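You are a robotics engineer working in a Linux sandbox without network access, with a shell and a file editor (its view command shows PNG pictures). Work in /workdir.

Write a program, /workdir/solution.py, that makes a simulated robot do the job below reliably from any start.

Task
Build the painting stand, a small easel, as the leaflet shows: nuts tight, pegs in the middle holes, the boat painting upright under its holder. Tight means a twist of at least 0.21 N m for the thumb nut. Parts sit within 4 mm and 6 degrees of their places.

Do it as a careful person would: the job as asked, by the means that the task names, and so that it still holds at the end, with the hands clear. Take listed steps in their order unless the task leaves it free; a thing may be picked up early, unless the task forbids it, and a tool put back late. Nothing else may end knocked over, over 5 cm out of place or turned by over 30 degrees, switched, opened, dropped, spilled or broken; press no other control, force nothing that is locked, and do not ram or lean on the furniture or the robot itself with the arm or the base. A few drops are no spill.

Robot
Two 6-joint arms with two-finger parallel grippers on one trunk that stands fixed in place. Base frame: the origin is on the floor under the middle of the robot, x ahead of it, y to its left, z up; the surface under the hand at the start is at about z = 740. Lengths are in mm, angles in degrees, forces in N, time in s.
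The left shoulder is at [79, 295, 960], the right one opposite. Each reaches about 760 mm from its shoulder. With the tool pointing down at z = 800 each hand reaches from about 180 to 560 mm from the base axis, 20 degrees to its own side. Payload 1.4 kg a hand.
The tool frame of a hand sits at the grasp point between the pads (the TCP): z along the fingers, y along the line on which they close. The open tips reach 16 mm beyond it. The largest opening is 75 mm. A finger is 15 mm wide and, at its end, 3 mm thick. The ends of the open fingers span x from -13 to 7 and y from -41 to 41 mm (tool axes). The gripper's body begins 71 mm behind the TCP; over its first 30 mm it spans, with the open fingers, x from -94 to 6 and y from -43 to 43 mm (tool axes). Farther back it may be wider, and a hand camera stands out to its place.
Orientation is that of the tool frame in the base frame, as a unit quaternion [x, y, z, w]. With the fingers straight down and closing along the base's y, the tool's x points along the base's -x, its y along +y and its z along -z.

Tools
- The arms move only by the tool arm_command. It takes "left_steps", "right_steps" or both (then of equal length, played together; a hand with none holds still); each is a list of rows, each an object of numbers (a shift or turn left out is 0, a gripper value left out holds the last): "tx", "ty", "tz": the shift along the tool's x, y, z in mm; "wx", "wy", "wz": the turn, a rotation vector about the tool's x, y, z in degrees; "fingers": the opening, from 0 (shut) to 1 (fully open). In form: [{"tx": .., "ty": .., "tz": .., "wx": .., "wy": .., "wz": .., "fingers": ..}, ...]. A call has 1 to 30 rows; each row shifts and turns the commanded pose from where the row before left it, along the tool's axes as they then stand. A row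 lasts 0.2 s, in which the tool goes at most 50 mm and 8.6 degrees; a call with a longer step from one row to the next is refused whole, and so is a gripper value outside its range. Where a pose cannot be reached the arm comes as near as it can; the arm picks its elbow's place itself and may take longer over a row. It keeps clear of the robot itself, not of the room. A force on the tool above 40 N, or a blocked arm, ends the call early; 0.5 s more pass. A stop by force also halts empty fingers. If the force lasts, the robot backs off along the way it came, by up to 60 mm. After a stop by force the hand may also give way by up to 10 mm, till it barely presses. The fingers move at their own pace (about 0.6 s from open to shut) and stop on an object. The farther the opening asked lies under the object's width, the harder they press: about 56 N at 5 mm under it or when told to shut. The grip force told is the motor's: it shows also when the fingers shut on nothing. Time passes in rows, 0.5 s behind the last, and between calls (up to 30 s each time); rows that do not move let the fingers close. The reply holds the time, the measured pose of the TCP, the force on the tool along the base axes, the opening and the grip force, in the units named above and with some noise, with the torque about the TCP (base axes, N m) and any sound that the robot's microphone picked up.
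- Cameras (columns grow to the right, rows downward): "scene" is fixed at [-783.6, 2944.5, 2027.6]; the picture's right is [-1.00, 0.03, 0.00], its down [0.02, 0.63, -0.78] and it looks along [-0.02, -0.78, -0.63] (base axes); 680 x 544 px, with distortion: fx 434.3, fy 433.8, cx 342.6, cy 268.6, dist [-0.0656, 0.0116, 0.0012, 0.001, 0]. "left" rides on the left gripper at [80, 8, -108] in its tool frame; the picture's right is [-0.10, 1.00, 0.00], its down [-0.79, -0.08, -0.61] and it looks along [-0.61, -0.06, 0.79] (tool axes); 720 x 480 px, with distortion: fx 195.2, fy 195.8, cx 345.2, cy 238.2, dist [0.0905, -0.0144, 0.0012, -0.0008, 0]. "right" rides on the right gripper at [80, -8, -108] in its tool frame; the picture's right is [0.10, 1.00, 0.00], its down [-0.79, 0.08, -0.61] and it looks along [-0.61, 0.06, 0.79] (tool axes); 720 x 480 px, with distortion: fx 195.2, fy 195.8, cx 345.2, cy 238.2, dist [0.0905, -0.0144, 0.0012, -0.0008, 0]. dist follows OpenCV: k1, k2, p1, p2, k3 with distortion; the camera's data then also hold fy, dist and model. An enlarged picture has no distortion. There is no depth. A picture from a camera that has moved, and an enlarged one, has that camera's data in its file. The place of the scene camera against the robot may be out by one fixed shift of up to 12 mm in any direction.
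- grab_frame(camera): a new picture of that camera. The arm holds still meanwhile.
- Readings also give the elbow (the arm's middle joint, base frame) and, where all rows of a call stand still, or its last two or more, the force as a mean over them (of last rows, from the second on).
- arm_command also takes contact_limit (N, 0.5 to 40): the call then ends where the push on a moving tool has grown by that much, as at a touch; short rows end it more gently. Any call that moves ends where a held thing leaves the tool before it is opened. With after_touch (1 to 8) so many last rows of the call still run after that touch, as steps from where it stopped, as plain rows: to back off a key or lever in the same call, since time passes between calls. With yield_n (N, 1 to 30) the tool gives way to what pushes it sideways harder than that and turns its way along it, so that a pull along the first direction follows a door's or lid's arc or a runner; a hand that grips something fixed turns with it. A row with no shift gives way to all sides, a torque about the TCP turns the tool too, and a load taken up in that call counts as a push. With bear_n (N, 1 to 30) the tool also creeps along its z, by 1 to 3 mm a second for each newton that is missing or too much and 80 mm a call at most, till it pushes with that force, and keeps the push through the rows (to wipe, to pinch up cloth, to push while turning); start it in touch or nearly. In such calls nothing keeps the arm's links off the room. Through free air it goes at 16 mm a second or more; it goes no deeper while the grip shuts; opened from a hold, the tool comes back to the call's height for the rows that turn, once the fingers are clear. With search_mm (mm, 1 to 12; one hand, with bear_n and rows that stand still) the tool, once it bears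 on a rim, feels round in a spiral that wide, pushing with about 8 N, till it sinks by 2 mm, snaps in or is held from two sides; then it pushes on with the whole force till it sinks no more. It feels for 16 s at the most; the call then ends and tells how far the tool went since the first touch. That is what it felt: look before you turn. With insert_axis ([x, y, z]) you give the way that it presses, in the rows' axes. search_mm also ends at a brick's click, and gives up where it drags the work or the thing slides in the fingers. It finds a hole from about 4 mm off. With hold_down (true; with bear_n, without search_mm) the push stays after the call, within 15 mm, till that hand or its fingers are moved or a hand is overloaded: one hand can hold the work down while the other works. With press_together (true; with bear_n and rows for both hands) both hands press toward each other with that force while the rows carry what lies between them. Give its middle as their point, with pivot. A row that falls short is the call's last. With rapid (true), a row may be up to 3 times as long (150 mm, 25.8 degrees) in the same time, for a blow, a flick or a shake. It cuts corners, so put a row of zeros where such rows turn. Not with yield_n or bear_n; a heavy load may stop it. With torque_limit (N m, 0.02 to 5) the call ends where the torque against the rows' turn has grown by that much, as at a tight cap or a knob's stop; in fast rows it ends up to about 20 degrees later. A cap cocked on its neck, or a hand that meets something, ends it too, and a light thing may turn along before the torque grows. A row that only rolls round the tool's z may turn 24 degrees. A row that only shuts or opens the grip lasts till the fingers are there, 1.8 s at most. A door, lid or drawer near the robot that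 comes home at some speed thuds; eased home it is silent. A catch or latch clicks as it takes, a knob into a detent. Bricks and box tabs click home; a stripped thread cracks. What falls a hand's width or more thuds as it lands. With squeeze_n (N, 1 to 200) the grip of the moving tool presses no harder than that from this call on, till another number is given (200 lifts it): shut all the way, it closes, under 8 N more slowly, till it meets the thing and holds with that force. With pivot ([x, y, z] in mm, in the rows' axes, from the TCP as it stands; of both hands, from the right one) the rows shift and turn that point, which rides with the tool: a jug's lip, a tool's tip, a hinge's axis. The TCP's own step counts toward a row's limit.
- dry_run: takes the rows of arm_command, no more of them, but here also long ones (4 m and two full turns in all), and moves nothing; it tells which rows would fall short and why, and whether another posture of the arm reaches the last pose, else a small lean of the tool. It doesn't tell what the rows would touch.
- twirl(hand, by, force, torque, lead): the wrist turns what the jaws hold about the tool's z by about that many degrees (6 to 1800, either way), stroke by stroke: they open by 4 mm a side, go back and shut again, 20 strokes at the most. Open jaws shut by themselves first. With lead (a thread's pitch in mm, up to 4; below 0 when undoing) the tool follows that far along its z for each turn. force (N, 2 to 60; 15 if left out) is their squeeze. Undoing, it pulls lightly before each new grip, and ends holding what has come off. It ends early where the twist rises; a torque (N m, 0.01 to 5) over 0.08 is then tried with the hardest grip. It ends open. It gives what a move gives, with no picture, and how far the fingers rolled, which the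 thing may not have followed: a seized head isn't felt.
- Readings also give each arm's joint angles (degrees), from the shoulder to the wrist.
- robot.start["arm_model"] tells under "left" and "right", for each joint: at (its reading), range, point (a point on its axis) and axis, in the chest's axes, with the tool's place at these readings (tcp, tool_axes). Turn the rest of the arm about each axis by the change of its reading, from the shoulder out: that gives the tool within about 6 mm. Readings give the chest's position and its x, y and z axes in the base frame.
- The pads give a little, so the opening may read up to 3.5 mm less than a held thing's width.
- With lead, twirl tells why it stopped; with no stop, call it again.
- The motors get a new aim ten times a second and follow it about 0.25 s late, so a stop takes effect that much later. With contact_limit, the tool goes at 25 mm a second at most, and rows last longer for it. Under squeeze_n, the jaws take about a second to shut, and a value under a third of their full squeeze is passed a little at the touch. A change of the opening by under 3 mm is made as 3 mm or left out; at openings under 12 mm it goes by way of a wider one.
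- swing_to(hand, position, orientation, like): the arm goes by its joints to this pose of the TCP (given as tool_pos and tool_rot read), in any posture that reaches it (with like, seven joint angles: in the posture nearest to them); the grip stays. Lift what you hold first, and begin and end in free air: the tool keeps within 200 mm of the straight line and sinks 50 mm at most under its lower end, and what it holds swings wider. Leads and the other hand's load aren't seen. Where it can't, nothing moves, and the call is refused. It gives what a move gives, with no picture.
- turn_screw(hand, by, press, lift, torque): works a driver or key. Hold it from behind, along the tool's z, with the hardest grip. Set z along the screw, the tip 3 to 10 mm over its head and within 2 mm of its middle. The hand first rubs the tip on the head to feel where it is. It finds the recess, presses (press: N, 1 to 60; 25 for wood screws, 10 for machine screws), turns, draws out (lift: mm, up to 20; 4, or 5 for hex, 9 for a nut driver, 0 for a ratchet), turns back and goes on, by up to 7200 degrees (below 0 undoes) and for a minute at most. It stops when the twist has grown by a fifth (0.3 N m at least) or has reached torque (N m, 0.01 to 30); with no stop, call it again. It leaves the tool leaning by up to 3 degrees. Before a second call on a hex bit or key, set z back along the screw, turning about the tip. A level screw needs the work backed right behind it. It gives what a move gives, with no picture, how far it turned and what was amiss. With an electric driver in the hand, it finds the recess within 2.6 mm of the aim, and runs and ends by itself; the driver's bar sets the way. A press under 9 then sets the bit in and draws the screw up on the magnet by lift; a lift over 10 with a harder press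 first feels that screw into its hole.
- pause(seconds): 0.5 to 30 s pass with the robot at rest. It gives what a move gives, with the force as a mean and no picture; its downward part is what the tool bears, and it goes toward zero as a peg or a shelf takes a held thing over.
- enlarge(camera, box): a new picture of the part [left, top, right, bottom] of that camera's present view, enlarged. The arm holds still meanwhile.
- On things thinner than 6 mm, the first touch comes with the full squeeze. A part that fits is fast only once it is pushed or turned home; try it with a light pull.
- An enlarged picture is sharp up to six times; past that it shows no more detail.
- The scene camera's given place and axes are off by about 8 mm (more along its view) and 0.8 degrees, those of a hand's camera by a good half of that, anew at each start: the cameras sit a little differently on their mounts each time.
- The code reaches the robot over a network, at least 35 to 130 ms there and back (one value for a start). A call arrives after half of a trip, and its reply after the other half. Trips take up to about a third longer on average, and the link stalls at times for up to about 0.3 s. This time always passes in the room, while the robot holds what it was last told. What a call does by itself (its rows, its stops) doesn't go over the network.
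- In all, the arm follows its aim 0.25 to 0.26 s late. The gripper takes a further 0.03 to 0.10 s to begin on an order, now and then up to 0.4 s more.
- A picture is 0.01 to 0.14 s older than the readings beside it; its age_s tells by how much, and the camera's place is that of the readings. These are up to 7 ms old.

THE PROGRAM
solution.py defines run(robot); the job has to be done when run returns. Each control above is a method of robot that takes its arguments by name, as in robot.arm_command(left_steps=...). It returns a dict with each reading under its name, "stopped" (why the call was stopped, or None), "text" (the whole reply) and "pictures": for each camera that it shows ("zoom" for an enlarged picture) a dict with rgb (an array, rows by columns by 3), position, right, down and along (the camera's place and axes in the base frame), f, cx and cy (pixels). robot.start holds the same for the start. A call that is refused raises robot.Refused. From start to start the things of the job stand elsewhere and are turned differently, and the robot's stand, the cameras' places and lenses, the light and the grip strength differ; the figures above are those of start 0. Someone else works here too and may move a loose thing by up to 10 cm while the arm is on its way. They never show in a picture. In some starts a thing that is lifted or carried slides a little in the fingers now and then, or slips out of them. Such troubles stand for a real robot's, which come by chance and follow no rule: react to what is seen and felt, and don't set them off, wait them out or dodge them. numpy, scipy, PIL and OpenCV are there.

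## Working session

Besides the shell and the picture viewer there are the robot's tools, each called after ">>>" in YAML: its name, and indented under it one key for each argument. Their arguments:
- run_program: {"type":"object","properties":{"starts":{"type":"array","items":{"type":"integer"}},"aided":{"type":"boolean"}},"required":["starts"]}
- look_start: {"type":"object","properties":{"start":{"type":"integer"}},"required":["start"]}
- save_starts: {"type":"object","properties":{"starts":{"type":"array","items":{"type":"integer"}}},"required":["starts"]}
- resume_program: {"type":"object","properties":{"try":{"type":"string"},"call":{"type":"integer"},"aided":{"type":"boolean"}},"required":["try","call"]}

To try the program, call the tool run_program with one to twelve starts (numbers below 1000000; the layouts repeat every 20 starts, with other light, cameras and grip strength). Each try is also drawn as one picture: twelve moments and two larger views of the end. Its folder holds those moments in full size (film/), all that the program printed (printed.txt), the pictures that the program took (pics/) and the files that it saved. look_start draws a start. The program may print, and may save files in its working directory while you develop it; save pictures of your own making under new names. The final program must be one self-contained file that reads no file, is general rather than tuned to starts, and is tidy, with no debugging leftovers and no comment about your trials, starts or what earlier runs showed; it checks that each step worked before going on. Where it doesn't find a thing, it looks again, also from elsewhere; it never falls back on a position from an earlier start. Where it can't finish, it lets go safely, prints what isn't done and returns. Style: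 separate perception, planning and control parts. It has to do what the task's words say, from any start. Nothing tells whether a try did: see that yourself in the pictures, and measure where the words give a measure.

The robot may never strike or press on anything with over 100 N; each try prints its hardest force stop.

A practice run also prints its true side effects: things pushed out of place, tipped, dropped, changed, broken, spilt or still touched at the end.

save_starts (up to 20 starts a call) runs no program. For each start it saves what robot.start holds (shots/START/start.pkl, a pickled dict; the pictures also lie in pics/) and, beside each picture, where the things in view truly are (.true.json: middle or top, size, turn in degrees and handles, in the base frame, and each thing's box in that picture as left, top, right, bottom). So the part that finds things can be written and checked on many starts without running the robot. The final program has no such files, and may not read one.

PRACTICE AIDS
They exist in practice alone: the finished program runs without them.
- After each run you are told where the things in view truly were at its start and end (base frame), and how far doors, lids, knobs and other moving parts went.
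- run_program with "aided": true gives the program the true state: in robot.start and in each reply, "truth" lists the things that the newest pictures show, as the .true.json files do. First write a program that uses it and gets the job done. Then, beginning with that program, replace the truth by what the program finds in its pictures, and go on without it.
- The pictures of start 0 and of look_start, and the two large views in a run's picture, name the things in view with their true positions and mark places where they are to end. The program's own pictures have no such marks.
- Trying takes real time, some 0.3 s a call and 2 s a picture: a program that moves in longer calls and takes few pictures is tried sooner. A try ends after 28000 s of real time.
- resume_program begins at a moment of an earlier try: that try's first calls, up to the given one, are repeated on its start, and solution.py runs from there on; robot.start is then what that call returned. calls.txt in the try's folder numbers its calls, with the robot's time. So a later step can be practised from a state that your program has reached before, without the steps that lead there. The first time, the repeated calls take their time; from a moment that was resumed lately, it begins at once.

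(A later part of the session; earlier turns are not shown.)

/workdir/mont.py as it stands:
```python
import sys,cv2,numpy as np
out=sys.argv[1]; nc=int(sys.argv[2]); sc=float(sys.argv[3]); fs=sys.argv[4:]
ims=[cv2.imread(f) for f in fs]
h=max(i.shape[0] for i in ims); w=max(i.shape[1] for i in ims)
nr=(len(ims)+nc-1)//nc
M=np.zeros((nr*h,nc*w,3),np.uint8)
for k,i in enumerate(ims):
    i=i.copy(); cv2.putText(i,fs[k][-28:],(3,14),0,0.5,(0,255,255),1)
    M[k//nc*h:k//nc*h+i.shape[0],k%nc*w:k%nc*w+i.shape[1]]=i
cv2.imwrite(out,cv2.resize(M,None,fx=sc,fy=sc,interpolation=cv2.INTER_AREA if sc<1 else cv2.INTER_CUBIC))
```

>>> run_program:
  starts: [4]

```text
start 4: the program ran to its end; ended at 1583 s after 1041 calls; force stops 0; side effects: none; picture: runs/030_start4/film.png
truly, at the start (base frame, mm): easel base middle [406.0, 44.0, 775.0], turned 98.0 degrees; easel upright middle [278.0, 350.0, 749.0], turned 1.0 degrees; ledge peg middle [298.0, -162.0, 758.0], turned -87.0 degrees; easel upright middle [323.0, 343.0, 749.0], turned 2.0 degrees; ledge peg middle [301.0, -223.0, 758.0], turned -87.0 degrees; easel mast middle [204.0, 387.0, 746.0], turned 3.0 degrees; cross rail middle [375.0, 340.0, 747.0], turned -92.0 degrees; canvas ledge middle [460.0, 343.0, 755.0], turned -93.0 degrees; canvas holder middle [256.0, -371.0, 751.0], turned 89.0 degrees; boat painting middle [498.0, -240.0, 836.0], turned -101.0 degrees; thumb nut middle [218.0, 152.0, 747.0], turned -11.0 degrees; thumb nut middle [401.0, -287.0, 747.0], turned -65.0 degrees; peg rest middle [295.0, -192.0, 749.0], turned -87.0 degrees; slotted rest middle [498.0, -240.0, 755.0], turned -101.0 degrees; leaflet middle [690.0, 331.0, 873.0], turned -81.0 degrees
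truly, at the end (base frame, mm): easel base middle [360.0, 56.0, 775.0], turned -99.0 degrees; easel upright middle [375.0, 154.0, 871.0], turned 81.0 degrees; ledge peg middle [342.0, 159.0, 844.0], turned -97.0 degrees; easel upright middle [346.0, -43.0, 871.0], turned 81.0 degrees; ledge peg middle [312.0, -38.0, 844.0], turned -112.0 degrees; easel mast middle [369.0, 54.0, 920.0], turned -99.0 degrees; cross rail middle [375.0, 53.0, 962.0], turned -99.0 degrees; canvas ledge middle [396.0, 302.0, 755.0], turned 0.0 degrees; canvas holder middle [256.0, -371.0, 751.0], turned 89.0 degrees; boat painting middle [498.0, -240.0, 836.0], turned -101.0 degrees; thumb nut middle [218.0, 152.0, 747.0], turned -11.0 degrees; thumb nut middle [401.0, -287.0, 747.0], turned -65.0 degrees; peg rest middle [295.0, -193.0, 749.0], turned -87.0 degrees; slotted rest middle [498.0, -240.0, 755.0], turned -101.0 degrees
  s141 l ledge 0.64/145 [-0.4 -1.6  0.9  0.1  0.1 -0.1] x2 
[926] take ledge left m=5.5 last=True at [425. 342. 779.] z=[ -0.   0. -10.] w=5.0 skew=0
  s142 l ledge 0.57/268 [ 0.8 -0.4  0.7 -0.1 -0.1 -0.2] x0 
  s143 l ledge* 0.51/163 [-0.3  0.6 -0.7  0.2  0.7  0.2] x1 
  width 4.4
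Trouble: the left hand has no free way
[936] recover
[937] put_away
  s144 l ledge* 0.70/160 [ 0.  -0.2  0.8 -1.3 -0.  -0.1] x1 
  s145 l ledge 0.77/275 [-1.6  0.2  1.  -0.1  0.  -0.2] x0 
[948] take ledge left m=8.0 last=False at [392. 300. 761.] z=[ -0.   0. -10.] w=44.0 skew=0
  s146 l ledge 0.58/307 [-0.6 -0.6  1.1 -0.1  0.1  0. ] x1 
  s147 l ledge* 0.42/210 [ 0.   0.2 -0.4 -0.4  0.4  0.2] x0 
  width 43.4
  s148 l ledge* 0.42/211 [ 0.  -0.1  0.2 -0.2  0.1 -0. ] x0 
  s149 l ledge 0.55/305 [-0.9 -1.4  1.8  0.1  0.  -0.3] x2 
[966] take ledge left m=5.9 last=True at [382. 283. 778.] z=[ -0.   0. -10.] w=5.0 skew=0
  s150 l ledge 0.76/273 [-0.2 -0.6  0.  -0.3 -0.2 -0.2] x0 
  s151 l ledge* 0.70/156 [ 0.  -0.1  0.3 -1.4 -0.3  0.1] x1 
  width 4.4
Trouble: the left hand has no free way
[975] recover
[976] put_away
  s152 l ledge* 0.70/157 [-0.1  0.  -0.1 -0.9  0.2 -0. ] x1 
  s153 l ledge 0.76/266 [ 0.   1.1  0.4 -0.1 -0.1 -0. ] x0 
[987] take ledge left m=8.0 last=False at [393. 301. 761.] z=[  0.   0. -10.] w=44.0 skew=0
  s154 l ledge 0.56/304 [ 0.2 -0.5  0.6  0.1  0.1 -0. ] x0 
  [995] stopped: stopped in row 6 (left hand): the held thing left the tool; the commanded pose is now the measured one
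Trouble: the ledge has slipped out of the fingers
[995] recover
[998] search ledge[392. 300. 791.]
  s155 l ledge 0.63/258 [ 1.8  0.9 -0.2 -0.3 -0.1 -0. ] x1 
  s156 l ledge 0.62/483 [ 1.2  0.8 -0.3 -0.2 -0.1 -0.1] x1 
[1002] take ledge left m=8.0 last=False at [391. 307. 761.] z=[ -0.  -0. -10.] w=44.0 skew=0
  s157 l ledge 0.58/300 [-1.1 -1.   0.7 -0.   0.2  0. ] x1 
  s158 l ledge* 0.43/213 [ 0.   0.  -0.6 -0.3  0.8  0.1] x0 
  width 43.6
  s159 l ledge* 0.41/212 [-0.  -0.1  0.2 -0.4 -0.2 -0.1] x0 
  s160 l ledge 0.54/304 [-2.8 -1.7  1.4 -0.   0.1 -0.2] x1 
[1021] take ledge left m=5.9 last=True at [381. 283. 778.] z=[ -0.   0. -10.] w=5.0 skew=0
  s161 l ledge 0.80/276 [-0.9  0.4 -0.2 -0.2 -0.1 -0. ] x0 
  s162 l ledge* 0.69/156 [ 0.1 -0.1  0.3 -1.5 -0.4  0.1] x1 
  width 4.4
Trouble: the left hand has no free way
NOT DONE ledge
[1029] recover
[1030] put_away
  s163 l ledge* 0.71/156 [-0.1  0.  -0.  -0.9  0.2 -0. ] x1 
  s164 l ledge 0.76/267 [-0.1  1.1  0.3 -0.1 -0.1 -0.2] x0
```

```bash
cd /workdir/runs/030_start4 && grep -n "CP\|result\|Trouble\|take\|stopped" printed.txt | head -40; awk '/CP mast/,/CP right peg/' printed.txt | cut -c1-150
```

```text
2:CP survey call=30 t=56
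3:[30] take base left m=11.4 last=True at [421.  18. 791.] z=[  1.   2. -10.] w=40.4 skew=0
10:CP base call=49 t=90
11:[49] take upright left m=10.6 last=True at [278. 274. 761.] z=[-0.  3. -9.] w=24.0 skew=0
26:  [140] stopped: stopped in row 1 (left hand): the arm was blocked; the commanded pose is now the measured one
33:  [192] stopped: stopped in row 1 (left hand): the arm was blocked; the commanded pose is now the measured one
44:Trouble: the upright will not go in
49:[288] take upright left m=10.6 last=True at [538. 293. 761.] z=[ 0. -3. -9.] w=24.0 skew=0
59:result upright [-0.9  0.3  1.4 -0.  -0.1 -0.4]
60:CP left upright call=334 t=483
61:[334] take upright left m=8.1 last=True at [324. 274. 761.] z=[  0.  -2. -10.] w=24.0 skew=0
65:Trouble: the left hand has no free way
70:[358] take upright left m=10.8 last=True at [538. 285. 761.] z=[ -0.   2. -10.] w=24.0 skew=0
81:result upright [-0.9  2.4  0.7 -0.7 -0.3  0.9]
82:CP right upright call=406 t=596
83:[406] take rail left m=10.2 last=True at [375. 387. 760.] z=[-0. -5. -9.] w=24.0 skew=0
84:Trouble: the left hand has no free way
86:[410] take rail left m=10.2 last=True at [375. 387. 760.] z=[-0. -5. -9.] w=24.0 skew=0
96:result rail [ 2.7 -0.4  0.1  0.1  0.8  0. ]
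97:CP rail call=450 t=665
98:[450] take mast left m=9.4 last=True at [199. 463. 759.] z=[  0.   0. -10.] w=30.0 skew=0
100:Trouble: the mast is not where it was
105:[461] take mast left m=9.6 last=True at [283. 442. 759.] z=[  0.   0. -10.] w=30.0 skew=0
131:Trouble: the mast will not go in
136:[671] take mast left m=9.5 last=True at [388. 497. 759.] z=[ -0.  -0. -10.] w=30.0 skew=0
151:result mast [ 0.5  1.3  1.6 -0.8  0.1  0.3]
152:CP mast call=746 t=1064
153:[746] take peg left m=10.6 last=True at [ 262. -166.  770.] z=[  0.   0. -10.] w=20.0 skew=0
155:Trouble: the left hand cannot reach there
157:[753] take peg left m=8.6 last=True at [ 264. -168.  769.] z=[ -0.   0. -10.] w=20.0 skew=0
161:Trouble: the left hand has no free way
166:[775] take peg left m=11.7 last=True at [338. 385. 761.] z=[  0.   1. -10.] w=20.0 skew=0
191:result peg [ 0.4  1.4 -0.5  2.3  1.   0.1]
192:CP left peg call=822 t=1210
193:[822] take peg right m=11.0 last=True at [ 265. -227.  770.] z=[  0.   0. -10.] w=20.0 skew=0
194:Trouble: the right hand has no free way
196:[827] take peg right m=11.0 last=True at [ 265. -227.  770.] z=[  0.   0. -10.] w=20.0 skew=0
220:result peg [-0.5  3.2  2.   1.9 -1.6 -0.1]
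238:result peg [-1.   2.4  1.8  2.1 -1.5 -0.2]
239:CP right peg call=902 t=1324
CP mast call=746 t=1064
[746] take peg left m=10.6 last=True at [ 262. -166.  770.] z=[  0.   0. -10.] w=20.0 skew=0
  s106 l peg 0.62/105 [ 1.9  3.9  3.3 -0.3 -0.   0.1] x6 
Trouble: the left hand cannot reach there
[749] recover
[753] take peg left m=8.6 last=True at [ 264. -168.  769.] z=[ -0.   0. -10.] w=20.0 skew=0
  s107 l peg 0.62/105 [-0.3  1.6 -1.7  0.1  0.3 -0.1] x2 
  s108 l peg* 0.61/117 [-0.6 -0.1  2.4 -0.3 -1.2 -0.3] x2 
  width 18.7
Trouble: the left hand has no free way
[762] recover
[763] put_away
  s109 l peg* 0.57/120 [ 0.3  1.3  1.3  0.5  0.1 -0.2] x1 
  s110 l peg 0.65/125 [-1.2  1.5 -4.1 -0.1 -1.5 -0.2] x2 
[775] take peg left m=11.7 last=True at [338. 385. 761.] z=[  0.   1. -10.] w=20.0 skew=0
  s111 l peg 0.64/120 [ 0.8  0.3  0.9 -0.   0.1 -0.1] x0 
  s112 l peg* 0.56/109 [ 0.2  1.4  1.8  0.7  0.2 -0.1] x1 
  width 18.6
  s113 l peg* 0.52/109 [ 0.1 -0.1 -0.4  0.1  0.1 -0.1] x0 
  s114 l base 0.58/228 [ 0.9  0.3  1.9  0.4 -0.2  0.1] peg* 0.51/77 [ 0.  -0.2 -0.2 -0.2 -0.  -0.1] x1 
  s115 r base 0.41/527 [-0.2  2.   1.  -0.5 -0.3  0.6] peg* 0.48/67 [-2.6 -4.9 -3.7  0.2 -0.5  0.4] x20 
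  s116 r base 0.58/586 [ 1.1 -0.1  0.5 -0.3  0.4 -0.6] peg* 0.36/62 [ 0.8  0.4  2.6 -0.4 -1.2 -0.1] x10 NO
  s117 r base 0.42/368 [-1.5  2.1 -2.6  0.2  0.4  0.4] peg* 0.39/39 [-0.5 -1.2  0.5  0.3 -0.5 -0.2] x12 NO
  s118 r base 0.45/687 [ 0.6  1.   0.2  0.1  0.3 -0.1] peg* 0.44/68 [-0.9 -0.4  1.3 -0.2  0.   0.1] x6 
    [ -0.6 -16.7   0.4] 1.2 [-1.  0.  1.]
    [  0.6 -14.6  -0.8] 2.5 [-2. -0.  1.]
    [  0.3 -14.1  -1.2] 8.1 [-8. -3.  2.]
    [  0.  -10.9  -0.7] 1.1 [-1.  1. -0.]
    [-0.7 -4.5 -0.5] 3.0 [-3. -0. -0.]
    [-0.3 -1.7 -0.7] 5.2 [-5. -1.  1.]
    [ 0.4  1.  -0.8] 3.7 [-4.  0.  0.]
    [ 0.3  1.6 -0.7] -2.7 [ 3.  5. -2.]
    [-0.2  1.7 -0.8] 3.1 [-3.  2.  0.]
    [ 0.4  1.7 -0.9] 6.3 [-6.  2.  2.]
    [ 1.3  3.3 -0.3] 4.6 [-4.  3. -0.]
    [-0.3  5.8  0. ] 5.2 [-5.  2.  1.]
  s119 l peg* 0.53/81 [ 0.6  1.7  1.3  0.2  0.1 -0. ] x1 
  s120 l base 0.47/535 [-3.5 -0.6 -0.6  0.3 -0.1 -0.8] peg 0.37/70 [-2.   0.7  4.2  0.5  1.6 -0.9] x7 NO
  s121 r base 0.48/499 [ 2.2  2.3  1.3 -0.3 -0.1 -0. ] peg 0.50/74 [ 1.  -0.   2.2  1.6  1.3 -0. ] x4 
result peg [ 0.4  1.4 -0.5  2.3  1.   0.1]
CP left peg call=822 t=1210
[822] take peg right m=11.0 last=True at [ 265. -227.  770.] z=[  0.   0. -10.] w=20.0 skew=0
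Trouble: the right hand has no free way
[823] recover
[827] take peg right m=11.0 last=True at [ 265. -227.  770.] z=[  0.   0. -10.] w=20.0 skew=0
  s122 r peg 0.58/106 [-0.7  1.7 -0.2 -0.2 -0.3  0.1] x1 
  s123 r peg* 0.53/120 [1.  0.2 1.4 0.1 1.2 0.2] x2 
  width 18.6
  s124 r peg* 0.58/99 [-0.1 -0.3 -0.5 -0.2 -0.2 -0.1] x0 
  s125 r base 0.38/309 [ 0.5 -1.6 -1.2  0.3  0.8 -0.3] peg* 0.59/82 [-0.1  0.1  0.1 -0.1  0.   0.1] x5 
  s126 l base 0.37/569 [-1.7  0.7  0.8 -0.4 -0.  -0.5] peg* 0.58/77 [ 2.1 -0.7 -3.   0.3  0.4 -0.2] x9 
  s127 l base 0.48/548 [-3.6 -2.5 -3.2  0.  -0.6  0.5] peg* 0.35/63 [ 0.8  1.4 -0.6  0.1 -0.   0.1] x25 NO
  s128 l base 0.57/583 [-0.1 -0.5  1.8  0.1 -0.3  0.4] peg* 0.33/52 [-1.1 -1.2  0.9 -0.  -0.2 -0.2] x8 NO
  s129 l base 0.48/388 [-1.  -1.4 -1.1  0.1 -0.3  0.5] peg* 0.56/60 [-0.4 -0.4  0.5  0.4 -0.   0.1] x16 
    [ -1.7 -18.4   0.7] 2.6 [-2.  1.  1.]
    [ -0.7 -15.8   0.5] -2.7 [ 2. -1. -1.]
    [ -0.6 -15.   -0.4] 3.6 [-3.  0.  2.]
    [ -0.2 -14.4  -0.7] 4.9 [-5. -1.  2.]
    [ -0.7 -14.1  -1.1] 5.7 [-6.  0.  2.]
    [ -0.7 -13.4  -1.1] 4.6 [-4. -1.  5.]
    [ -0.4 -12.6  -1. ] 4.6 [-5.  0.  0.]
    [2.5 1.5 1.2] -1.0 [ 1.  1. -1.]
    [1.4 1.8 0.3] 6.0 [-6.  0.  2.]
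    [-0.8  1.8 -1.1] 4.0 [-4. -0.  2.]
    [-0.6  2.2 -1.2] 2.0 [-2. -1.  1.]
    [-0.4  2.7 -1.1] 1.0 [-1.  1. -2.]
  s130 r peg* 0.58/86 [-0.9  1.5  2.5  1.  -0.8  0.1] x4 
  s131 r base 0.40/667 [ 3.5 -0.5 -0.2  0.3  0.  -0.1] peg 0.47/70 [ 1.5  0.3  1.8  2.5 -1.8 -0.4] x6 
result peg [-0.5  3.2  2.   1.9 -1.6 -0.1]
  s132 r base 0.42/284 [-0.3 -1.4  0.1 -0.   0.2  0.2] peg* 0.58/90 [-0.5  1.8 -0.4 -0.1 -0.8  0. ] x3 
  s133 l base 0.51/402 [-2.7  0.2 -0.9  0.4 -0.5 -0.2] peg* 0.53/64 [ 1.  -1.9 -2.  -0.2  0.6 -0.2] x10 
  s134 l base 0.46/570 [ 2.1  2.1  1.1 -0.6  0.4 -0.4] peg* 0.56/82 [ 1.7 -0.6 -0.5 -0.2  0.3 -0.1] x31 
    [ -0.1 -17.9   1.3] 2.1 [-2. -1.  1.]
    [ -0.7 -15.   -0.1] 5.7 [-6. -4.  5.]
    [  0.2 -13.8  -0.3] 4.9 [-5.  0.  2.]
    [ -0.3 -13.5  -0.3] 3.6 [-3. -1.  2.]
    [ -0.5 -13.1  -0.4] 5.4 [-5.  1.  1.]
    [ -0.6 -12.4  -0.2] 3.6 [-3. -0.  3.]
    [ 1.3 -3.3  0.6] -1.0 [ 1.  1. -1.]
    [0.3 2.2 0.7] 6.7 [-6. -2.  5.]
    [-0.5  2.3 -0.1] 5.3 [-5.  0.  3.]
    [-0.6  2.5 -0. ] 3.7 [-4. -0.  0.]
    [-0.7  2.8 -0.1] 5.4 [-5.  0.  3.]
    [-0.2  2.8 -0.4] 5.3 [-5. -0.  4.]
  s135 r peg* 0.55/88 [-0.2  0.6  1.6  2.2 -0.2  0.1] x1 
  s136 r base 0.41/648 [ 3.6 -0.4 -0.4 -0.2  0.1 -0. ] peg 0.41/85 [ 1.2 -0.7  1.1  2.5 -1.4 -0.6] x6 
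result peg [-1.   2.4  1.8  2.1 -1.5 -0.2]
CP right peg call=902 t=1324
```

View /workdir/runs/030_start4/film.png

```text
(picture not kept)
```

```bash
cd /workdir/runs/030_start4 && sed -n 3,59p printed.txt | cut -c1-140; ls cp*; sed -n '60,140p' calls.txt | cut -c1-100 | head -5
```

```text
[30] take base left m=11.4 last=True at [421.  18. 791.] z=[  1.   2. -10.] w=40.4 skew=0
  s1 l base 0.69/643 [ 0.8  1.6  2.6  0.  -0.6 -0. ] x5 
  s2 l base* 0.66/521 [-0.1  0.3  0.8  0.5  0.2 -0.2] x0 
  width 39.8
  s3 l base* 0.67/518 [-0.   0.  -0.   0.   0.1 -0.1] x0 
  s4 l base 0.68/620 [-2.4 -1.7 -0.7  0.3  0.3  0. ] x1 
  colours 0.53
CP base call=49 t=90
[49] take upright left m=10.6 last=True at [278. 274. 761.] z=[-0.  3. -9.] w=24.0 skew=0
  s5 l upright 0.76/173 [ 2.9 -0.6 -0.7 -0.1  0.1 -0. ] x1 
  s6 l upright* 0.73/147 [ 0.1 -0.4  0.2 -0.6 -0.3  0.2] x0 
  width 23.2
  s7 l upright* 0.62/146 [-0.1 -0.4  0.6 -2.   0.3  0. ] x2 
  s8 l base 0.00/0 [-0.  0.  0.  0. -0.  0.] upright* 0.62/128 [-0.  -0.1  0.  -0.3  0.   0.1] x0 NO
  s9 r base 0.68/355 [-0.4  0.4 -0.1 -0.1  0.3  0.3] upright* 0.58/205 [-3.2  4.2 -0.3  1.3 -1.5  0.9] x22 
  s10 r base 0.47/303 [ 1.4 -0.3  0.3  0.5 -0.3 -0.5] upright* 0.24/99 [-0.1 -2.8 -1.2  1.6 -0.1 -0.1] x3 NO
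  s11 r base 0.64/295 [0.2 1.2 1.6 0.2 0.  0.2] upright* 0.56/202 [ 0.2  0.9  1.1  0.3 -0.   0.9] x8 
  s12 l upright* 0.62/144 [ 0.6 -2.9 -0.6 -1.9  0.5  0.1] x3 
  s13 l base 0.00/0 [ 0.  0.  0.  0.  0. -0.] upright* 0.56/130 [-0.9  3.2  1.2  0.5  0.8  0.1] x26 NO
  s14 r base 0.04/287 [ 1.4 -1.4 -0.   0.1  1.5 -0.5] upright* 0.39/188 [ 0.3  1.  -3.3  0.4 -0.1  1. ] x8 NO
  s15 r base 0.09/430 [-0.9 -4.3  1.7  0.7  0.2  0.7] upright* 0.18/84 [ 2.8  6.1 -0.4  0.7 -0.2 -0.5] x-1 NO
  s16 r base 0.07/310 [ 2.7  0.8  0.7 -0.   0.   0.3] upright* 0.02/144 [-0.1  0.3  0.1  0.3  0.1 -0. ] x-1 NO
  s17 r base 0.15/297 [-2.2 -1.3 -2.4  0.2  1.7 -1. ] upright* 0.22/193 [-1.5  2.2 -0.6 -0.3 -0.1  0.3] x-1 NO
  [140] stopped: stopped in row 1 (left hand): the arm was blocked; the commanded pose is now the measured one
  s18 l upright* 0.64/151 [-0.7  4.7 -0.2  4.6  0.5 -0. ] x4 
  s19 l base 0.00/0 [-0.  0.  0. -0.  0.  0.] upright* 0.56/130 [-0.   1.   1.1 -0.3  0.1 -0. ] x3 NO
  s20 r base 0.04/298 [-2.7  0.7 -9.3  0.   1.9  0.1] upright* 0.45/204 [-0.6 -1.3 -0.9  0.4 -0.1  0.9] x2 NO
  s21 r base 0.08/465 [-5.6 -8.3 -2.4 -0.5  1.3 -1. ] upright* 0.31/125 [-3.  -2.9 -0.9  1.  -0.1 -0.6] x-1 NO
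  s22 r base 0.06/345 [ 2.4 -1.9 -3.3 -1.5  0.5 -0.3] upright* 0.09/161 [ 0.6 -0.9 -0.1 -0.1 -0.  -0.3] x-1 NO
  s23 r base 0.04/308 [-3.   0.7 -0.8 -0.   0.5 -0.1] upright* 0.45/200 [-0.2 -0.4 -0.7  0.1  0.1  0.5] x2 NO
  [192] stopped: stopped in row 1 (left hand): the arm was blocked; the commanded pose is now the measured one
  s24 l upright* 0.63/146 [-0.3 -4.  -1.  -2.6  0.5 -0.2] x2 
  s25 l base 0.00/0 [-0. -0. -0. -0. -0. -0.] upright* 0.70/128 [ 0.1  0.1 -0.1  0.1 -0.1 -0.1] x0 NO
  s26 r base 0.61/299 [-7.6 -7.4  1.   0.1  0.1 -0.6] upright* 0.61/193 [ 0.2 -0.4  3.1  0.  -0.   0.7] x12 
  s27 r base 0.46/302 [ 0.5 -0.1  0.8 -0.2 -0.2 -0.2] upright* 0.50/123 [-1.1 -0.1  0.6  0.3  0.2 -1.2] x11 
  s28 l upright* 0.59/144 [ 0.1 -2.4 -0.5 -3.1  0.  -0.1] x1 
  s29 l base 0.00/0 [-0.  0. -0.  0. -0.  0.] upright* 0.69/131 [ 0.1  1.3 -0.8  0.7 -0.2 -0.1] x3 NO
  s30 r base 0.64/375 [-0.3  0.1 -0.3 -0.1  0.1 -0. ] upright* 0.60/203 [ 0.   1.1  1.3  0.2 -0.7 -0.4] x5 
  s31 r base 0.45/469 [-0.2 -1.9  0.7  0.2 -0.4 -0.1] upright* 0.37/112 [-1.9 -3.2 -0.4  0.9  0.  -0.6] x9 NO
  s32 r base 0.60/296 [-0.2 -0.   0.8  0.2  0.2  0.2] upright* 0.60/195 [ 0.8 -0.3  0.7 -0.   0.2  0.4] x6 
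  s33 l upright* 0.63/143 [ 0.1 -1.1 -0.7 -0.3  0.  -0.1] x0 
Trouble: the upright will not go in
[274] recover
[275] put_away
  s34 l upright* 0.64/144 [ 0.5 -0.5 -2.4 -0.1 -0.1 -0.7] x2 
  s35 l upright 0.80/192 [ 3.6  0.9  0.8  0.5 -2.5 -0.2] x3 
[288] take upright left m=10.6 last=True at [538. 293. 761.] z=[ 0. -3. -9.] w=24.0 skew=0
  s36 l upright 0.81/187 [ 0.5  1.3 -2.1  0.3  0.2 -0.3] x2 
  s37 l upright* 0.70/152 [-0.4  4.8 -1.1  2.6  0.3 -0.6] x1 
  width 23.2
  s38 l upright* 0.70/153 [-0.   1.5 -2.1 -1.2  0.1  0.2] x2 
  s39 l base 0.68/39 [ 0.4  1.6  1.1  0.3 -0.3  0.3] upright* 0.66/128 [-0.  -0.2  0.2 -0.3  0.1 -0.1] x1 
  s40 r base 0.60/288 [-0.  -0.4 -0.7  0.   0.3  0. ] upright* 0.52/200 [-0.2  0.5  0.4  0.6 -0.1  1.4] x4 
  s41 r base 0.54/439 [ 1.8  0.2 -0.4 -0.1 -0.1 -0.4] upright* 0.41/129 [-0.2 -0.5 -0.8  1.  -0.5 -0.8] x19 
  s42 l upright* 0.65/151 [-0.2 -1.4 -0.4 -2.2  0.2 -0.1] x1 
  s43 l base 0.74/138 [ 1.1  3.5 -1.4  0.7 -0.3  0.4] upright 0.62/118 [-0.3  1.2  0.4  0.7 -0.5 -0.2] x5 
result upright [-0.9  0.3  1.4 -0.  -0.1 -0.4]
cp_1064.2_322.6.pkl
cp_1210.1_303.8.pkl
cp_1324.2_264.5.pkl
cp_482.8_342.2.pkl
cp_55.9_269.0.pkl
cp_595.5_304.0.pkl
cp_665.1_379.3.pkl
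cp_90.5_364.2.pkl
60 108.6 s enlarge
61 115.0 s arm_command
62 115.0 s enlarge
63 116.0 s arm_command
64 116.7 s arm_command
```

```bash
cd /workdir/runs/030_start4 && python3 ../../mont.py ../../v/a.png 3 0.62 s9.jpg s10.jpg s11.jpg s12.jpg s14.jpg s15.jpg; python3 -c "
import cv2;print(cv2.imread('s9.jpg').shape)"; sed -n '62,142p' calls.txt | awk '{printf "%s:%s:%s ",$1,$2,substr($4,1,1)}'
```

```text
(482, 720, 3)
62:115.0:e 63:116.0:a 64:116.7:a 65:116.8:e 66:121.9:a 67:122.0:e 68:129.2:a 69:131.6:a 70:131.6:e 71:139.4:a 72:143.9:a 73:144.0:e 74:145.3:a 75:146.1:a 76:146.9:a 77:147.6:a 78:148.4:a 79:149.2:a 80:149.9:a 81:150.8:a 82:151.6:a 83:152.4:a 84:153.5:a 85:154.7:a 86:155.8:a 87:157.0:a 88:158.2:a 89:159.2:a 90:160.3:a 91:161.5:a 92:162.6:a 93:164.0:a 94:165.4:a 95:166.5:a 96:167.5:a 97:168.7:a 98:169.8:a 99:171.0:a 100:172.2:a 101:173.3:a 102:174.5:a 103:175.7:a 104:176.6:a 105:177.8:a 106:179.0:a 107:180.1:a 108:181.3:a 109:182.5:a 110:183.6:a 111:184.8:a 112:185.6:a 113:186.7:a 114:187.9:a 115:189.5:a 116:189.6:e 117:190.9:a 118:192.3:a 119:194.2:a 120:195.8:a 121:197.0:a 122:197.9:a 123:198.7:a 124:199.5:a 125:200.2:a 126:201.0:a 127:201.1:e 128:202.4:a 129:202.5:e 130:207.1:a 131:207.1:e 132:214.3:a 133:214.4:e 134:222.5:a 135:225.7:a 136:225.8:e 137:227.1:a 138:227.9:a 139:228.7:a 140:230.0:a 141:231.2:a 142:232.4:a 
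```

View /workdir/v/a.png

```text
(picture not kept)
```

```bash
cd /workdir && cat src/40_view.py src/42_fit.py
```

```text
# =============================================================================
# Perception: pictures, and fitting the parts' edges to them
# =============================================================================

# How each material shows: log brightness, yellowness and warmth, against pale wood.
TONES = {"wood": (0, 0, 0), "dark": (-1.1, -0.15, -0.1), "brass": (0, 0.7, 0.7),
         "steel": (-0.4, 0, -0.45), "canvas": (0.1, 0, -0.7), "robot": (-1.3, 0, -0.55),
         "table": (-0.3, 0.28, 0.45), "room": (0, 0, -0.5), "paper": (0.2, 0, -0.45), "sea": (-0.4, -0.1, -1.6)}
CONTRAST = np.array([0.22, 0.07, 0.16])
SPREAD_OF_TONES = np.array([0.35, 0.11, 0.2], np.float32)


class View:
    """One picture with its lens; pose is the camera's (x right, y down, z along)."""

    def __init__(self, picture, pose):
        self.rgb, self.pose = picture["rgb"], pose
        self.f = np.array([picture["f"], picture.get("fy", picture["f"])], float)
        self.centre = np.array([picture["cx"], picture["cy"]], float)
        self.dist = np.array(picture.get("dist", np.zeros(5)), float)
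        self.size = np.array(self.rgb.shape[1::-1])
        soft = cv2.GaussianBlur(self.rgb.astype(np.float32), (0, 0), 0.8)
        r, g, b = np.log(soft + 8).transpose(2, 0, 1)
        self.tones = np.dstack([(r + 2 * g + b) / 4, 2 * g - r - b, r - b])

    def project(self, points):
        """Pixels of points given in the base frame; far outside for what the lens cannot see."""
        local = apply(inv(self.pose), points)
        depth = np.maximum(local[..., 2], 1e-3)
        x, y = local[..., 0] / depth, local[..., 1] / depth
        k1, k2, p1, p2, k3 = self.dist
        r2 = np.minimum(x * x + y * y, 4.0)
        gain = 1 + r2 * (k1 + r2 * (k2 + r2 * k3))
        u = x * gain + 2 * p1 * x * y + p2 * (r2 + 2 * x * x)
        v = y * gain + p1 * (r2 + 2 * y * y) + 2 * p2 * x * y
        return np.clip(np.stack([u, v], -1) * self.f + self.centre, -1e4, 1e4)

    def rays(self, pixels):
        lens = np.array([[self.f[0], 0, self.centre[0]], [0, self.f[1], self.centre[1]], [0, 0, 1]])
        flat = cv2.undistortPoints(np.reshape(pixels, (-1, 1, 2)).astype(float), lens, self.dist)[:, 0]
        return np.c_[flat, np.ones(len(flat))] @ self.pose[:3, :3].T

    def shows(self, pixels, border=3):
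        return ((pixels > border) & (pixels < self.size - 1 - border)).all(-1)

    def sample(self, pixels):
        pixels = pixels.astype(np.float32)
        return cv2.remap(self.tones, pixels[..., 0], pixels[..., 1], cv2.INTER_LINEAR,
                         borderMode=cv2.BORDER_REPLICATE)


def trace(bodies, eye, rays):
    """What rays meet first among (shape, pose) bodies: (share of the ray, tone, material)."""
    with np.errstate(divide="ignore", invalid="ignore"):
        ground = eye + rays * ((TABLE - eye[2]) / rays[:, 2])[:, None]
    on_table = (rays[:, 2] < 0) & (ground[:, 0] > 100) & (ground[:, 0] < 900)
    material = np.where(on_table, "table", "room").astype(object)
    nearest, shade = np.full(len(rays), np.inf), np.zeros(len(rays))
    for shape, pose in bodies:
        share, solid, normal = shape.cast(apply(inv(pose), eye), rays @ pose[:3, :3])
        hit = share < nearest
        nearest[hit] = share[hit]
        material[hit] = [shape.solids[i].tone for i in solid[hit]]
        shade[hit] = 0.5 * (normal[hit] @ pose[2, :3] - 1)
    tone = np.array([TONES[name] for name in material], float).reshape(-1, 3)
    return nearest, tone + np.outer(shade, [1, 0, -0.15]), material


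class Outline:
    """Points on the edges of a part that a view should show, with the step of tone due there."""

    def __init__(self, view, shape, pose, others=(), spacing=7.0):
        self.view = view
        eye = view.pose[:3, 3]
        a, b, n0, n1 = shape.edges.transpose(1, 0, 2)
        to_eye = apply(inv(pose), eye) - (a + b) / 2
        sees0, sees1 = (n0 * to_eye).sum(1) > 0, (n1 * to_eye).sum(1) > 0
        opening = np.arange(len(a)) >= shape.first_opening
        rounded = ((n0 * n1).sum(1) > 0.85) & ~opening
        shown = np.where(rounded, sees0 != sees1, sees0 | sees1)
        length = np.linalg.norm(view.project(apply(pose, a)) - view.project(apply(pose, b)), axis=1)
        counts = np.where(shown & (length > 1), np.clip(np.round(length / spacing), 1, 90), 0).astype(int)
        edge = np.repeat(np.arange(len(a)), counts)
        share = (np.arange(len(edge)) - np.repeat(np.cumsum(counts) - counts, counts) + 0.5) / counts[edge]
        local = a[edge] + (b - a)[edge] * share[:, None]
        points = apply(pose, local)
        pixels = view.project(points)
        along = view.project(apply(pose, local + (b - a)[edge] * 1e-3)) - pixels
        along /= np.linalg.norm(along, axis=1, keepdims=True) + 1e-12
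        normal = np.c_[-along[:, 1], along[:, 0]]
        keep = np.flatnonzero(view.shows(pixels))
        step = np.zeros((0, 3))
        if len(keep):
            rays = np.vstack([points[keep] - eye, view.rays(pixels[keep] + 2 * normal[keep]),
                              view.rays(pixels[keep] - 2 * normal[keep])])
            reach, tone, material = trace([(shape, pose), *others], eye, rays)
            reach, tone, material = reach.reshape(3, -1), tone.reshape(3, -1, 3), material.reshape(3, -1)
            step = tone[1] - tone[2]
            step[opening[edge[keep]]] = (0.9, 0, 0)
            free = (1 - reach[0]) * np.linalg.norm(rays[:len(keep)], axis=1) < 0.8
            free &= np.abs(step).sum(1) > 1e-3
            hidden = material == "robot"
            free &= hidden[1] != hidden[2] if shape.solids[0].tone == "robot" else ~hidden.any(0)
            keep, step = keep[free], step[free] / CONTRAST
        self.local, self.pixels, self.normal, self.along = local[keep], pixels[keep], normal[keep], along[keep]
        self.step, edge = step, edge[keep]
        self.share = np.minimum(length[edge] / spacing, 1) / (1 + np.bincount(edge)[edge] / 8)

    def evidence(self, reach):
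        """How much like the due edge the picture is at whole pixels to either side of each point."""
        offsets = np.arange(-reach - 3, reach + 4)
        line = self.pixels[:, None] + offsets[:, None] * self.normal[:, None]
        profile = sum(self.view.sample(line + k * self.along[:, None]) for k in (-2.5, -0.8, 0.8, 2.5))
        profile /= 4 * CONTRAST
        near, wide = profile[:, 4:-2] - profile[:, 2:-4], profile[:, 6:] - profile[:, :-6]
        due = np.linalg.norm(self.step, axis=1)[:, None]
        size = np.linalg.norm(near, axis=2)
        agrees = (near * self.step[:, None]).sum(2) / (size * due + 1e-9)
        trust = np.clip(due / 2.5, 0, 0.9)
        lasting = np.clip((near * wide).sum(2) / (size * size + 1e-9), 0.2, 1.3)
        return size, size * lasting * (1 - trust + trust * np.clip(agrees + 0.2, 0, 1))

    def peaks(self, reach):
        """Likely edges beside each point: (offsets in pixels, weights from 0 to 1)."""
        size, worth = self.evidence(reach + 1)
        before, here, after = size[:, :-2], size[:, 1:-1], size[:, 2:]
        weight = np.where((here > before) & (here >= after), worth[:, 1:-1] ** 2, 0)
        offset = np.arange(-reach, reach + 1) + (after - before) / (2 * (2 * here - before - after) + 1e-9)
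        best = np.argsort(-weight, axis=1)[:, :4]
        weight = np.take_along_axis(weight, best, 1)
        weight = weight / (weight + 1) * (weight / (weight[:, :1] + 1e-9)) ** 0.5
        return np.clip(np.take_along_axis(offset, best, 1), -reach - 1, reach + 1), weight


class Fit:
    """A part's pose as a picture tells it. information is about steps of the pose in its own
    frame; found is the share of the due edge points that the picture shows."""

    def __init__(self, pose, information, found, count):
        self.pose, self.information, self.found, self.count = pose, information, found, count


def carry(T):
    """The matrix that tells a small step of a frame as a step of its parent frame."""
    R = T[:3, :3]
    return np.block([[R, math.radians(1) * cross_matrix(T[:3, 3]) @ R], [np.zeros((3, 3)), R]])


def doubt(mm, degrees, axes=np.eye(4)):
    """The covariance of a pose that is unsure by so much along and about the axes of a frame."""
    sigma = np.r_[np.broadcast_to(mm, 3), np.broadcast_to(degrees, 3)]
    return carry(axes) @ np.diag(sigma ** 2.0) @ carry(axes).T


def polish(view, shape, pose, expected, covariance, others, reaches):
    """Draw the part's edges onto the nearest fitting ones of the picture."""
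    stiffness = np.linalg.inv(covariance)
    fit = Fit(pose, np.zeros((6, 6)), 0.0, 0)
    for reach in reaches:
        outline = Outline(view, shape, pose, others)
        if len(outline.pixels) < 8:
            break
        offsets, weights = outline.peaks(reach)
        slopes = np.stack([((view.project(apply(pose @ from_step(nudge), outline.local)) - outline.pixels)
                            * outline.normal).sum(1) for nudge in np.eye(6) * 0.02], 1) / 0.02
        strayed = to_step(inv(expected) @ pose)
        finest = max(0.8, reach / 8, 0.3 * view.f[0] / np.linalg.norm(apply(pose, outline.local) - view.pose[:3, 3], axis=1).mean())
        step = np.zeros(6)
        for width in np.geomspace(reach / 2, finest, 8):
            misses = offsets - (slopes @ step)[:, None]
            belief = weights * np.exp(-0.5 * (misses / width) ** 2)
            support = belief.max(1)
            belief /= belief.sum(1, keepdims=True) + 0.15
            belief *= outline.share[:, None] / width ** 2
            information = slopes.T * belief.sum(1) @ slopes
            step = np.linalg.solve(information + stiffness,
                                   slopes.T @ (belief * offsets).sum(1) - stiffness @ strayed)
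        pose = pose @ from_step(step)
        due = np.clip(np.linalg.norm(outline.step, axis=1) / 2.5, 0.2, 1) * outline.share ** 0.7
        fit = Fit(pose, information, float(support @ due / due.sum()), len(support))
    return fit


def slides(view, shape, pose, others, reach, count):
    """The poses, slid across the picture by up to reach pixels, whose outlines lie best on edges."""
    outline = Outline(view, shape, pose, others, spacing=9.0)
    if len(outline.pixels) < 8:
        return []
    coarse = max(1.5, reach / 14)
    tones = cv2.resize(view.tones / CONTRAST.astype(np.float32), None, fx=1 / coarse, fy=1 / coarse,
                       interpolation=cv2.INTER_AREA)
    n = int(reach / coarse) + 1
    slopes = [np.pad(cv2.Sobel(tones, -1, dx, 1 - dx) / 4, ((n + 1,) * 2, (n + 1,) * 2, (0, 0))) for dx in (1, 0)]
    score = np.zeros((2 * n + 1, 2 * n + 1))
    for (u, v), normal, step in zip(((outline.pixels + 0.5) / coarse).astype(int) + 1, outline.normal, outline.step):
        patch = np.s_[v:v + 2 * n + 1, u:u + 2 * n + 1]
        due = np.linalg.norm(step)
        seen = (slopes[0][patch] * normal[0] + slopes[1][patch] * normal[1]) @ (step / due)
        score += np.tanh(np.maximum(seen, -0.3 * seen) / 1.5) * min(due / 2.5, 1)
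    rows, cols = np.nonzero(score == ndimage.maximum_filter(score, 3))
    centre = apply(pose, outline.local.mean(0))
    pixel = view.project(centre)
    depth = (centre - view.pose[:3, 3]) @ view.pose[:3, 2]
    poses = []
    for k in np.argsort(-score[rows, cols])[:count]:
        here, there = view.rays([pixel, pixel + (np.array([cols[k], rows[k]]) - n) * coarse])
        poses.append(shift(*(there - here) * depth) @ pose)
    return poses


def fit_part(view, shape, expected, covariance, others=()):
    """The best fit of a part near its expected pose; covariance tells how near."""
    spread = np.sqrt(np.linalg.eigvalsh((carry(shift(*-shape.middle)) @ covariance
                                         @ carry(shift(*-shape.middle)).T)[:3, :3])[-1])
    distance = np.linalg.norm(apply(expected, shape.middle) - view.pose[:3, 3])
    reach = float(np.clip(2.5 * spread * view.f[0] / distance, 4, 110))
    starts = [expected] + (slides(view, shape, expected, others, reach, 3) if reach > 6 else [])
    first = int(np.clip(reach / 2, 5, 16))
    stiffness = np.linalg.inv(covariance)

    def merit(fit):
        strayed = to_step(inv(expected) @ fit.pose)
        return fit.found - 0.003 * strayed @ stiffness @ strayed

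    best = max((polish(view, shape, start, expected, covariance, others, (first, 5)) for start in starts), key=merit)
    return polish(view, shape, best.pose, expected, covariance, others, (4, 3))
```

```bash
cd /workdir/runs/030_start4 && sed -n 100,151p printed.txt | cut -c1-130; python3 ../../mont.py ../../v/a.png 4 0.5 s69.jpg s70.jpg s71.jpg s72.jpg s73.jpg s74.jpg s75.jpg s76.jpg s77.jpg s78.jpg s79.jpg s80.jpg
```

```text
Trouble: the mast is not where it was
[454] recover
[457] search mast[202. 384. 746.]
  s66 l mast 0.64/189 [-0.8  0.2 -4.1 -0.2  0.4 -0.4] x2 
  s67 l mast 0.52/143 [ 0.6 -0.3 -0.3  0.3  0.2 -0.2] x2 
[461] take mast left m=9.6 last=True at [283. 442. 759.] z=[  0.   0. -10.] w=30.0 skew=0
  s68 l mast 0.87/117 [ 0.4 -0.8 -0.1  0.   0.2 -0.1] x0 
  colours 0.74
  s69 l mast* 0.80/77 [-0.1 -1.  -0.3 -0.6  0.  -0.1] x0 
  width 29.2
  s70 l mast* 0.87/79 [ 0.1  2.5 -0.   0.5  0.  -0.2] x1 
  s71 l base 0.00/0 [-0.  0.  0.  0. -0.  0.] mast* 0.87/80 [ 0.1  0.2  0.3 -0.   0.  -0.2] x0 NO
  s72 r base 0.53/513 [-1.3 -1.6  1.3 -0.2  0.   0.1] mast* 0.69/145 [-1.2  1.7 -2.   0.1  0.4  0.1] x4 
  s73 r base 0.65/268 [ 0.5  1.3  0.4 -0.2  0.2 -0.2] mast* 0.72/171 [ 1.5  0.5  1.8  0.2  0.  -0.4] x8 
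  s74 l mast* 0.87/70 [-0.2  0.1  0.4  0.2 -0.1 -0.1] x0 
  s75 l base 0.00/0 [-0.  0.  0.  0. -0.  0.] mast* 0.87/79 [-0.  -0.1  0.2 -0.1  0.  -0.1] x0 NO
  s76 r base 0.60/514 [ 0.5  0.1 -0.3  0.3 -0.2 -0.3] mast* 0.68/141 [ 1.4  1.9 -1.7  0.3  0.2 -0.1] x3 
  s77 r base 0.32/381 [-1.9 -1.  -0.8  0.3  0.2  0.6] mast* 0.66/95 [-3.7 -2.8  0.1 -0.3  0.2 -0.2] x29 
  s78 l mast* 0.88/73 [-0.6  0.6  0.2  0.3 -0.  -0. ] x1 
  s79 l base 0.00/0 [ 0.  0.  0. -0.  0. -0.] mast* 0.87/81 [-0.1 -0.1  0.1 -0.   0.  -0. ] x0 NO
  s80 r base 0.58/516 [-0.6 -0.8 -0.2 -0.1  0.1  0.1] mast* 0.73/146 [-1.   1.  -1.6  0.2  0.1  0.3] x2 
  s81 r base 0.33/384 [-0.9  1.  -0.6  0.3  0.   0.3] mast* 0.69/93 [-2.2 -0.6  0.  -0.   0.1  0.1] x7 
  s82 l mast* 0.88/70 [ 0.5  0.3  0.1  0.2  0.  -0. ] x0 
  s83 l base 0.00/0 [ 0. -0.  0.  0. -0. -0.] mast* 0.87/81 [ 0.  -0.   0.2 -0.   0.  -0. ] x0 NO
  s84 r base 0.59/507 [-0.  -0.8 -0.3 -0.2 -0.1 -0.1] mast* 0.72/143 [-0.6  0.7 -1.5  0.3  0.1  0.3] x1 
  s85 r base 0.32/385 [-0.1  1.9  0.1  0.3 -0.   0.2] mast* 0.72/92 [-1.4  0.6  0.8 -0.1  0.2  0.2] x7 
  s86 l mast* 0.87/71 [ 0.2  0.2  0.2  0.2  0.  -0. ] x0 
  s87 l base 0.00/0 [ 0. -0.  0.  0. -0. -0.] mast* 0.87/80 [ 0.  -0.1  0.2 -0.1  0.  -0. ] x0 NO
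  s88 r base 0.58/512 [ 0.  -1.1  0.6 -0.1 -0.  -0.1] mast* 0.71/144 [ 0.2  0.5 -1.2  0.2  0.1  0.2] x1 
  s89 r base 0.31/385 [ 2.   0.5 -0.3  0.1 -0.1 -0.2] mast* 0.72/93 [-1.5  0.1  0.2 -0.1  0.1  0.3] x13 
  s90 l mast* 0.88/70 [-0.5  0.6  0.1  0.2  0.  -0. ] x0 
Trouble: the mast will not go in
[657] recover
[658] put_away
  s91 l mast* 0.87/79 [-0.2 -2.6  0.5 -0.6 -0.   0.1] x1 
  s92 l mast 0.93/115 [ 0.8 -0.7 -4.3 -0.1 -0.1  0. ] x1 
[671] take mast left m=9.5 last=True at [388. 497. 759.] z=[ -0.  -0. -10.] w=30.0 skew=0
  s93 l mast 0.94/121 [ 0.  -0.3  0.3  0.2  0.   0. ] x0 
  s94 l mast* 0.89/77 [ 0.1 -0.2  0.1 -0.6 -0.1 -0.1] x0 
  width 29.2
  s95 l mast* 0.87/81 [ 0.2  2.6  0.3  0.4  0.  -0.1] x1 
  s96 l base 0.00/0 [ 0. -0. -0. -0.  0. -0.] mast* 0.87/81 [ 0.1  0.2  0.5 -0.1  0.  -0.1] x0 NO
  s97 r base 0.58/516 [-0.4 -0.1 -0.1 -0.1  0.1  0.1] mast* 0.69/142 [-0.3  1.3 -0.2  0.2  0.2  0.2] x1 
  s98 r base 0.31/387 [-1.4 -0.8 -0.7  0.3 -0.   0.4] mast* 0.68/92 [-3.  -1.8 -0.2 -0.3  0.2  0. ] x16 
  s99 l mast* 0.86/73 [ 0.3  0.5  0.1  0.2  0.1 -0. ] x0 
  s100 l base 0.56/209 [-0.1 -2.5 -1.  -0.5 -0.  -0.1] mast* 0.86/73 [ 0.   0.   0.1 -0.   0.  -0. ] x1 
  s101 r base 0.56/527 [ 0.5  0.   2.8  0.3  0.1 -0.3] mast* 0.54/137 [-0.1  1.7  0.5  0.1  0.2  0.5] x3 
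  s102 r base 0.35/681 [-0.4  1.9 -1.6 -0.5 -0.3  0.2] mast* 0.37/102 [-1.  -1.6 -1.1  0.2 -0.1  0.8] x13 NO
  s103 r base 0.53/621 [ 1.7  1.2  0.2 -0.1  0.4 -0.3] mast* 0.56/120 [ 0.7  0.5 -0.4 -0.2 -0.   0.1] x15 
  s104 l mast* 0.81/72 [-0.6 -1.2  0.3 -0.5  0.4 -0.1] x1 
  s105 l base 0.51/285 [-1.9  0.2 -1.9  0.  -0.2 -0.5] mast 0.85/81 [-1.3  2.   0.1 -0.8  0.  -0.1] x3 
result mast [ 0.5  1.3  1.6 -0.8  0.1  0.3]
```

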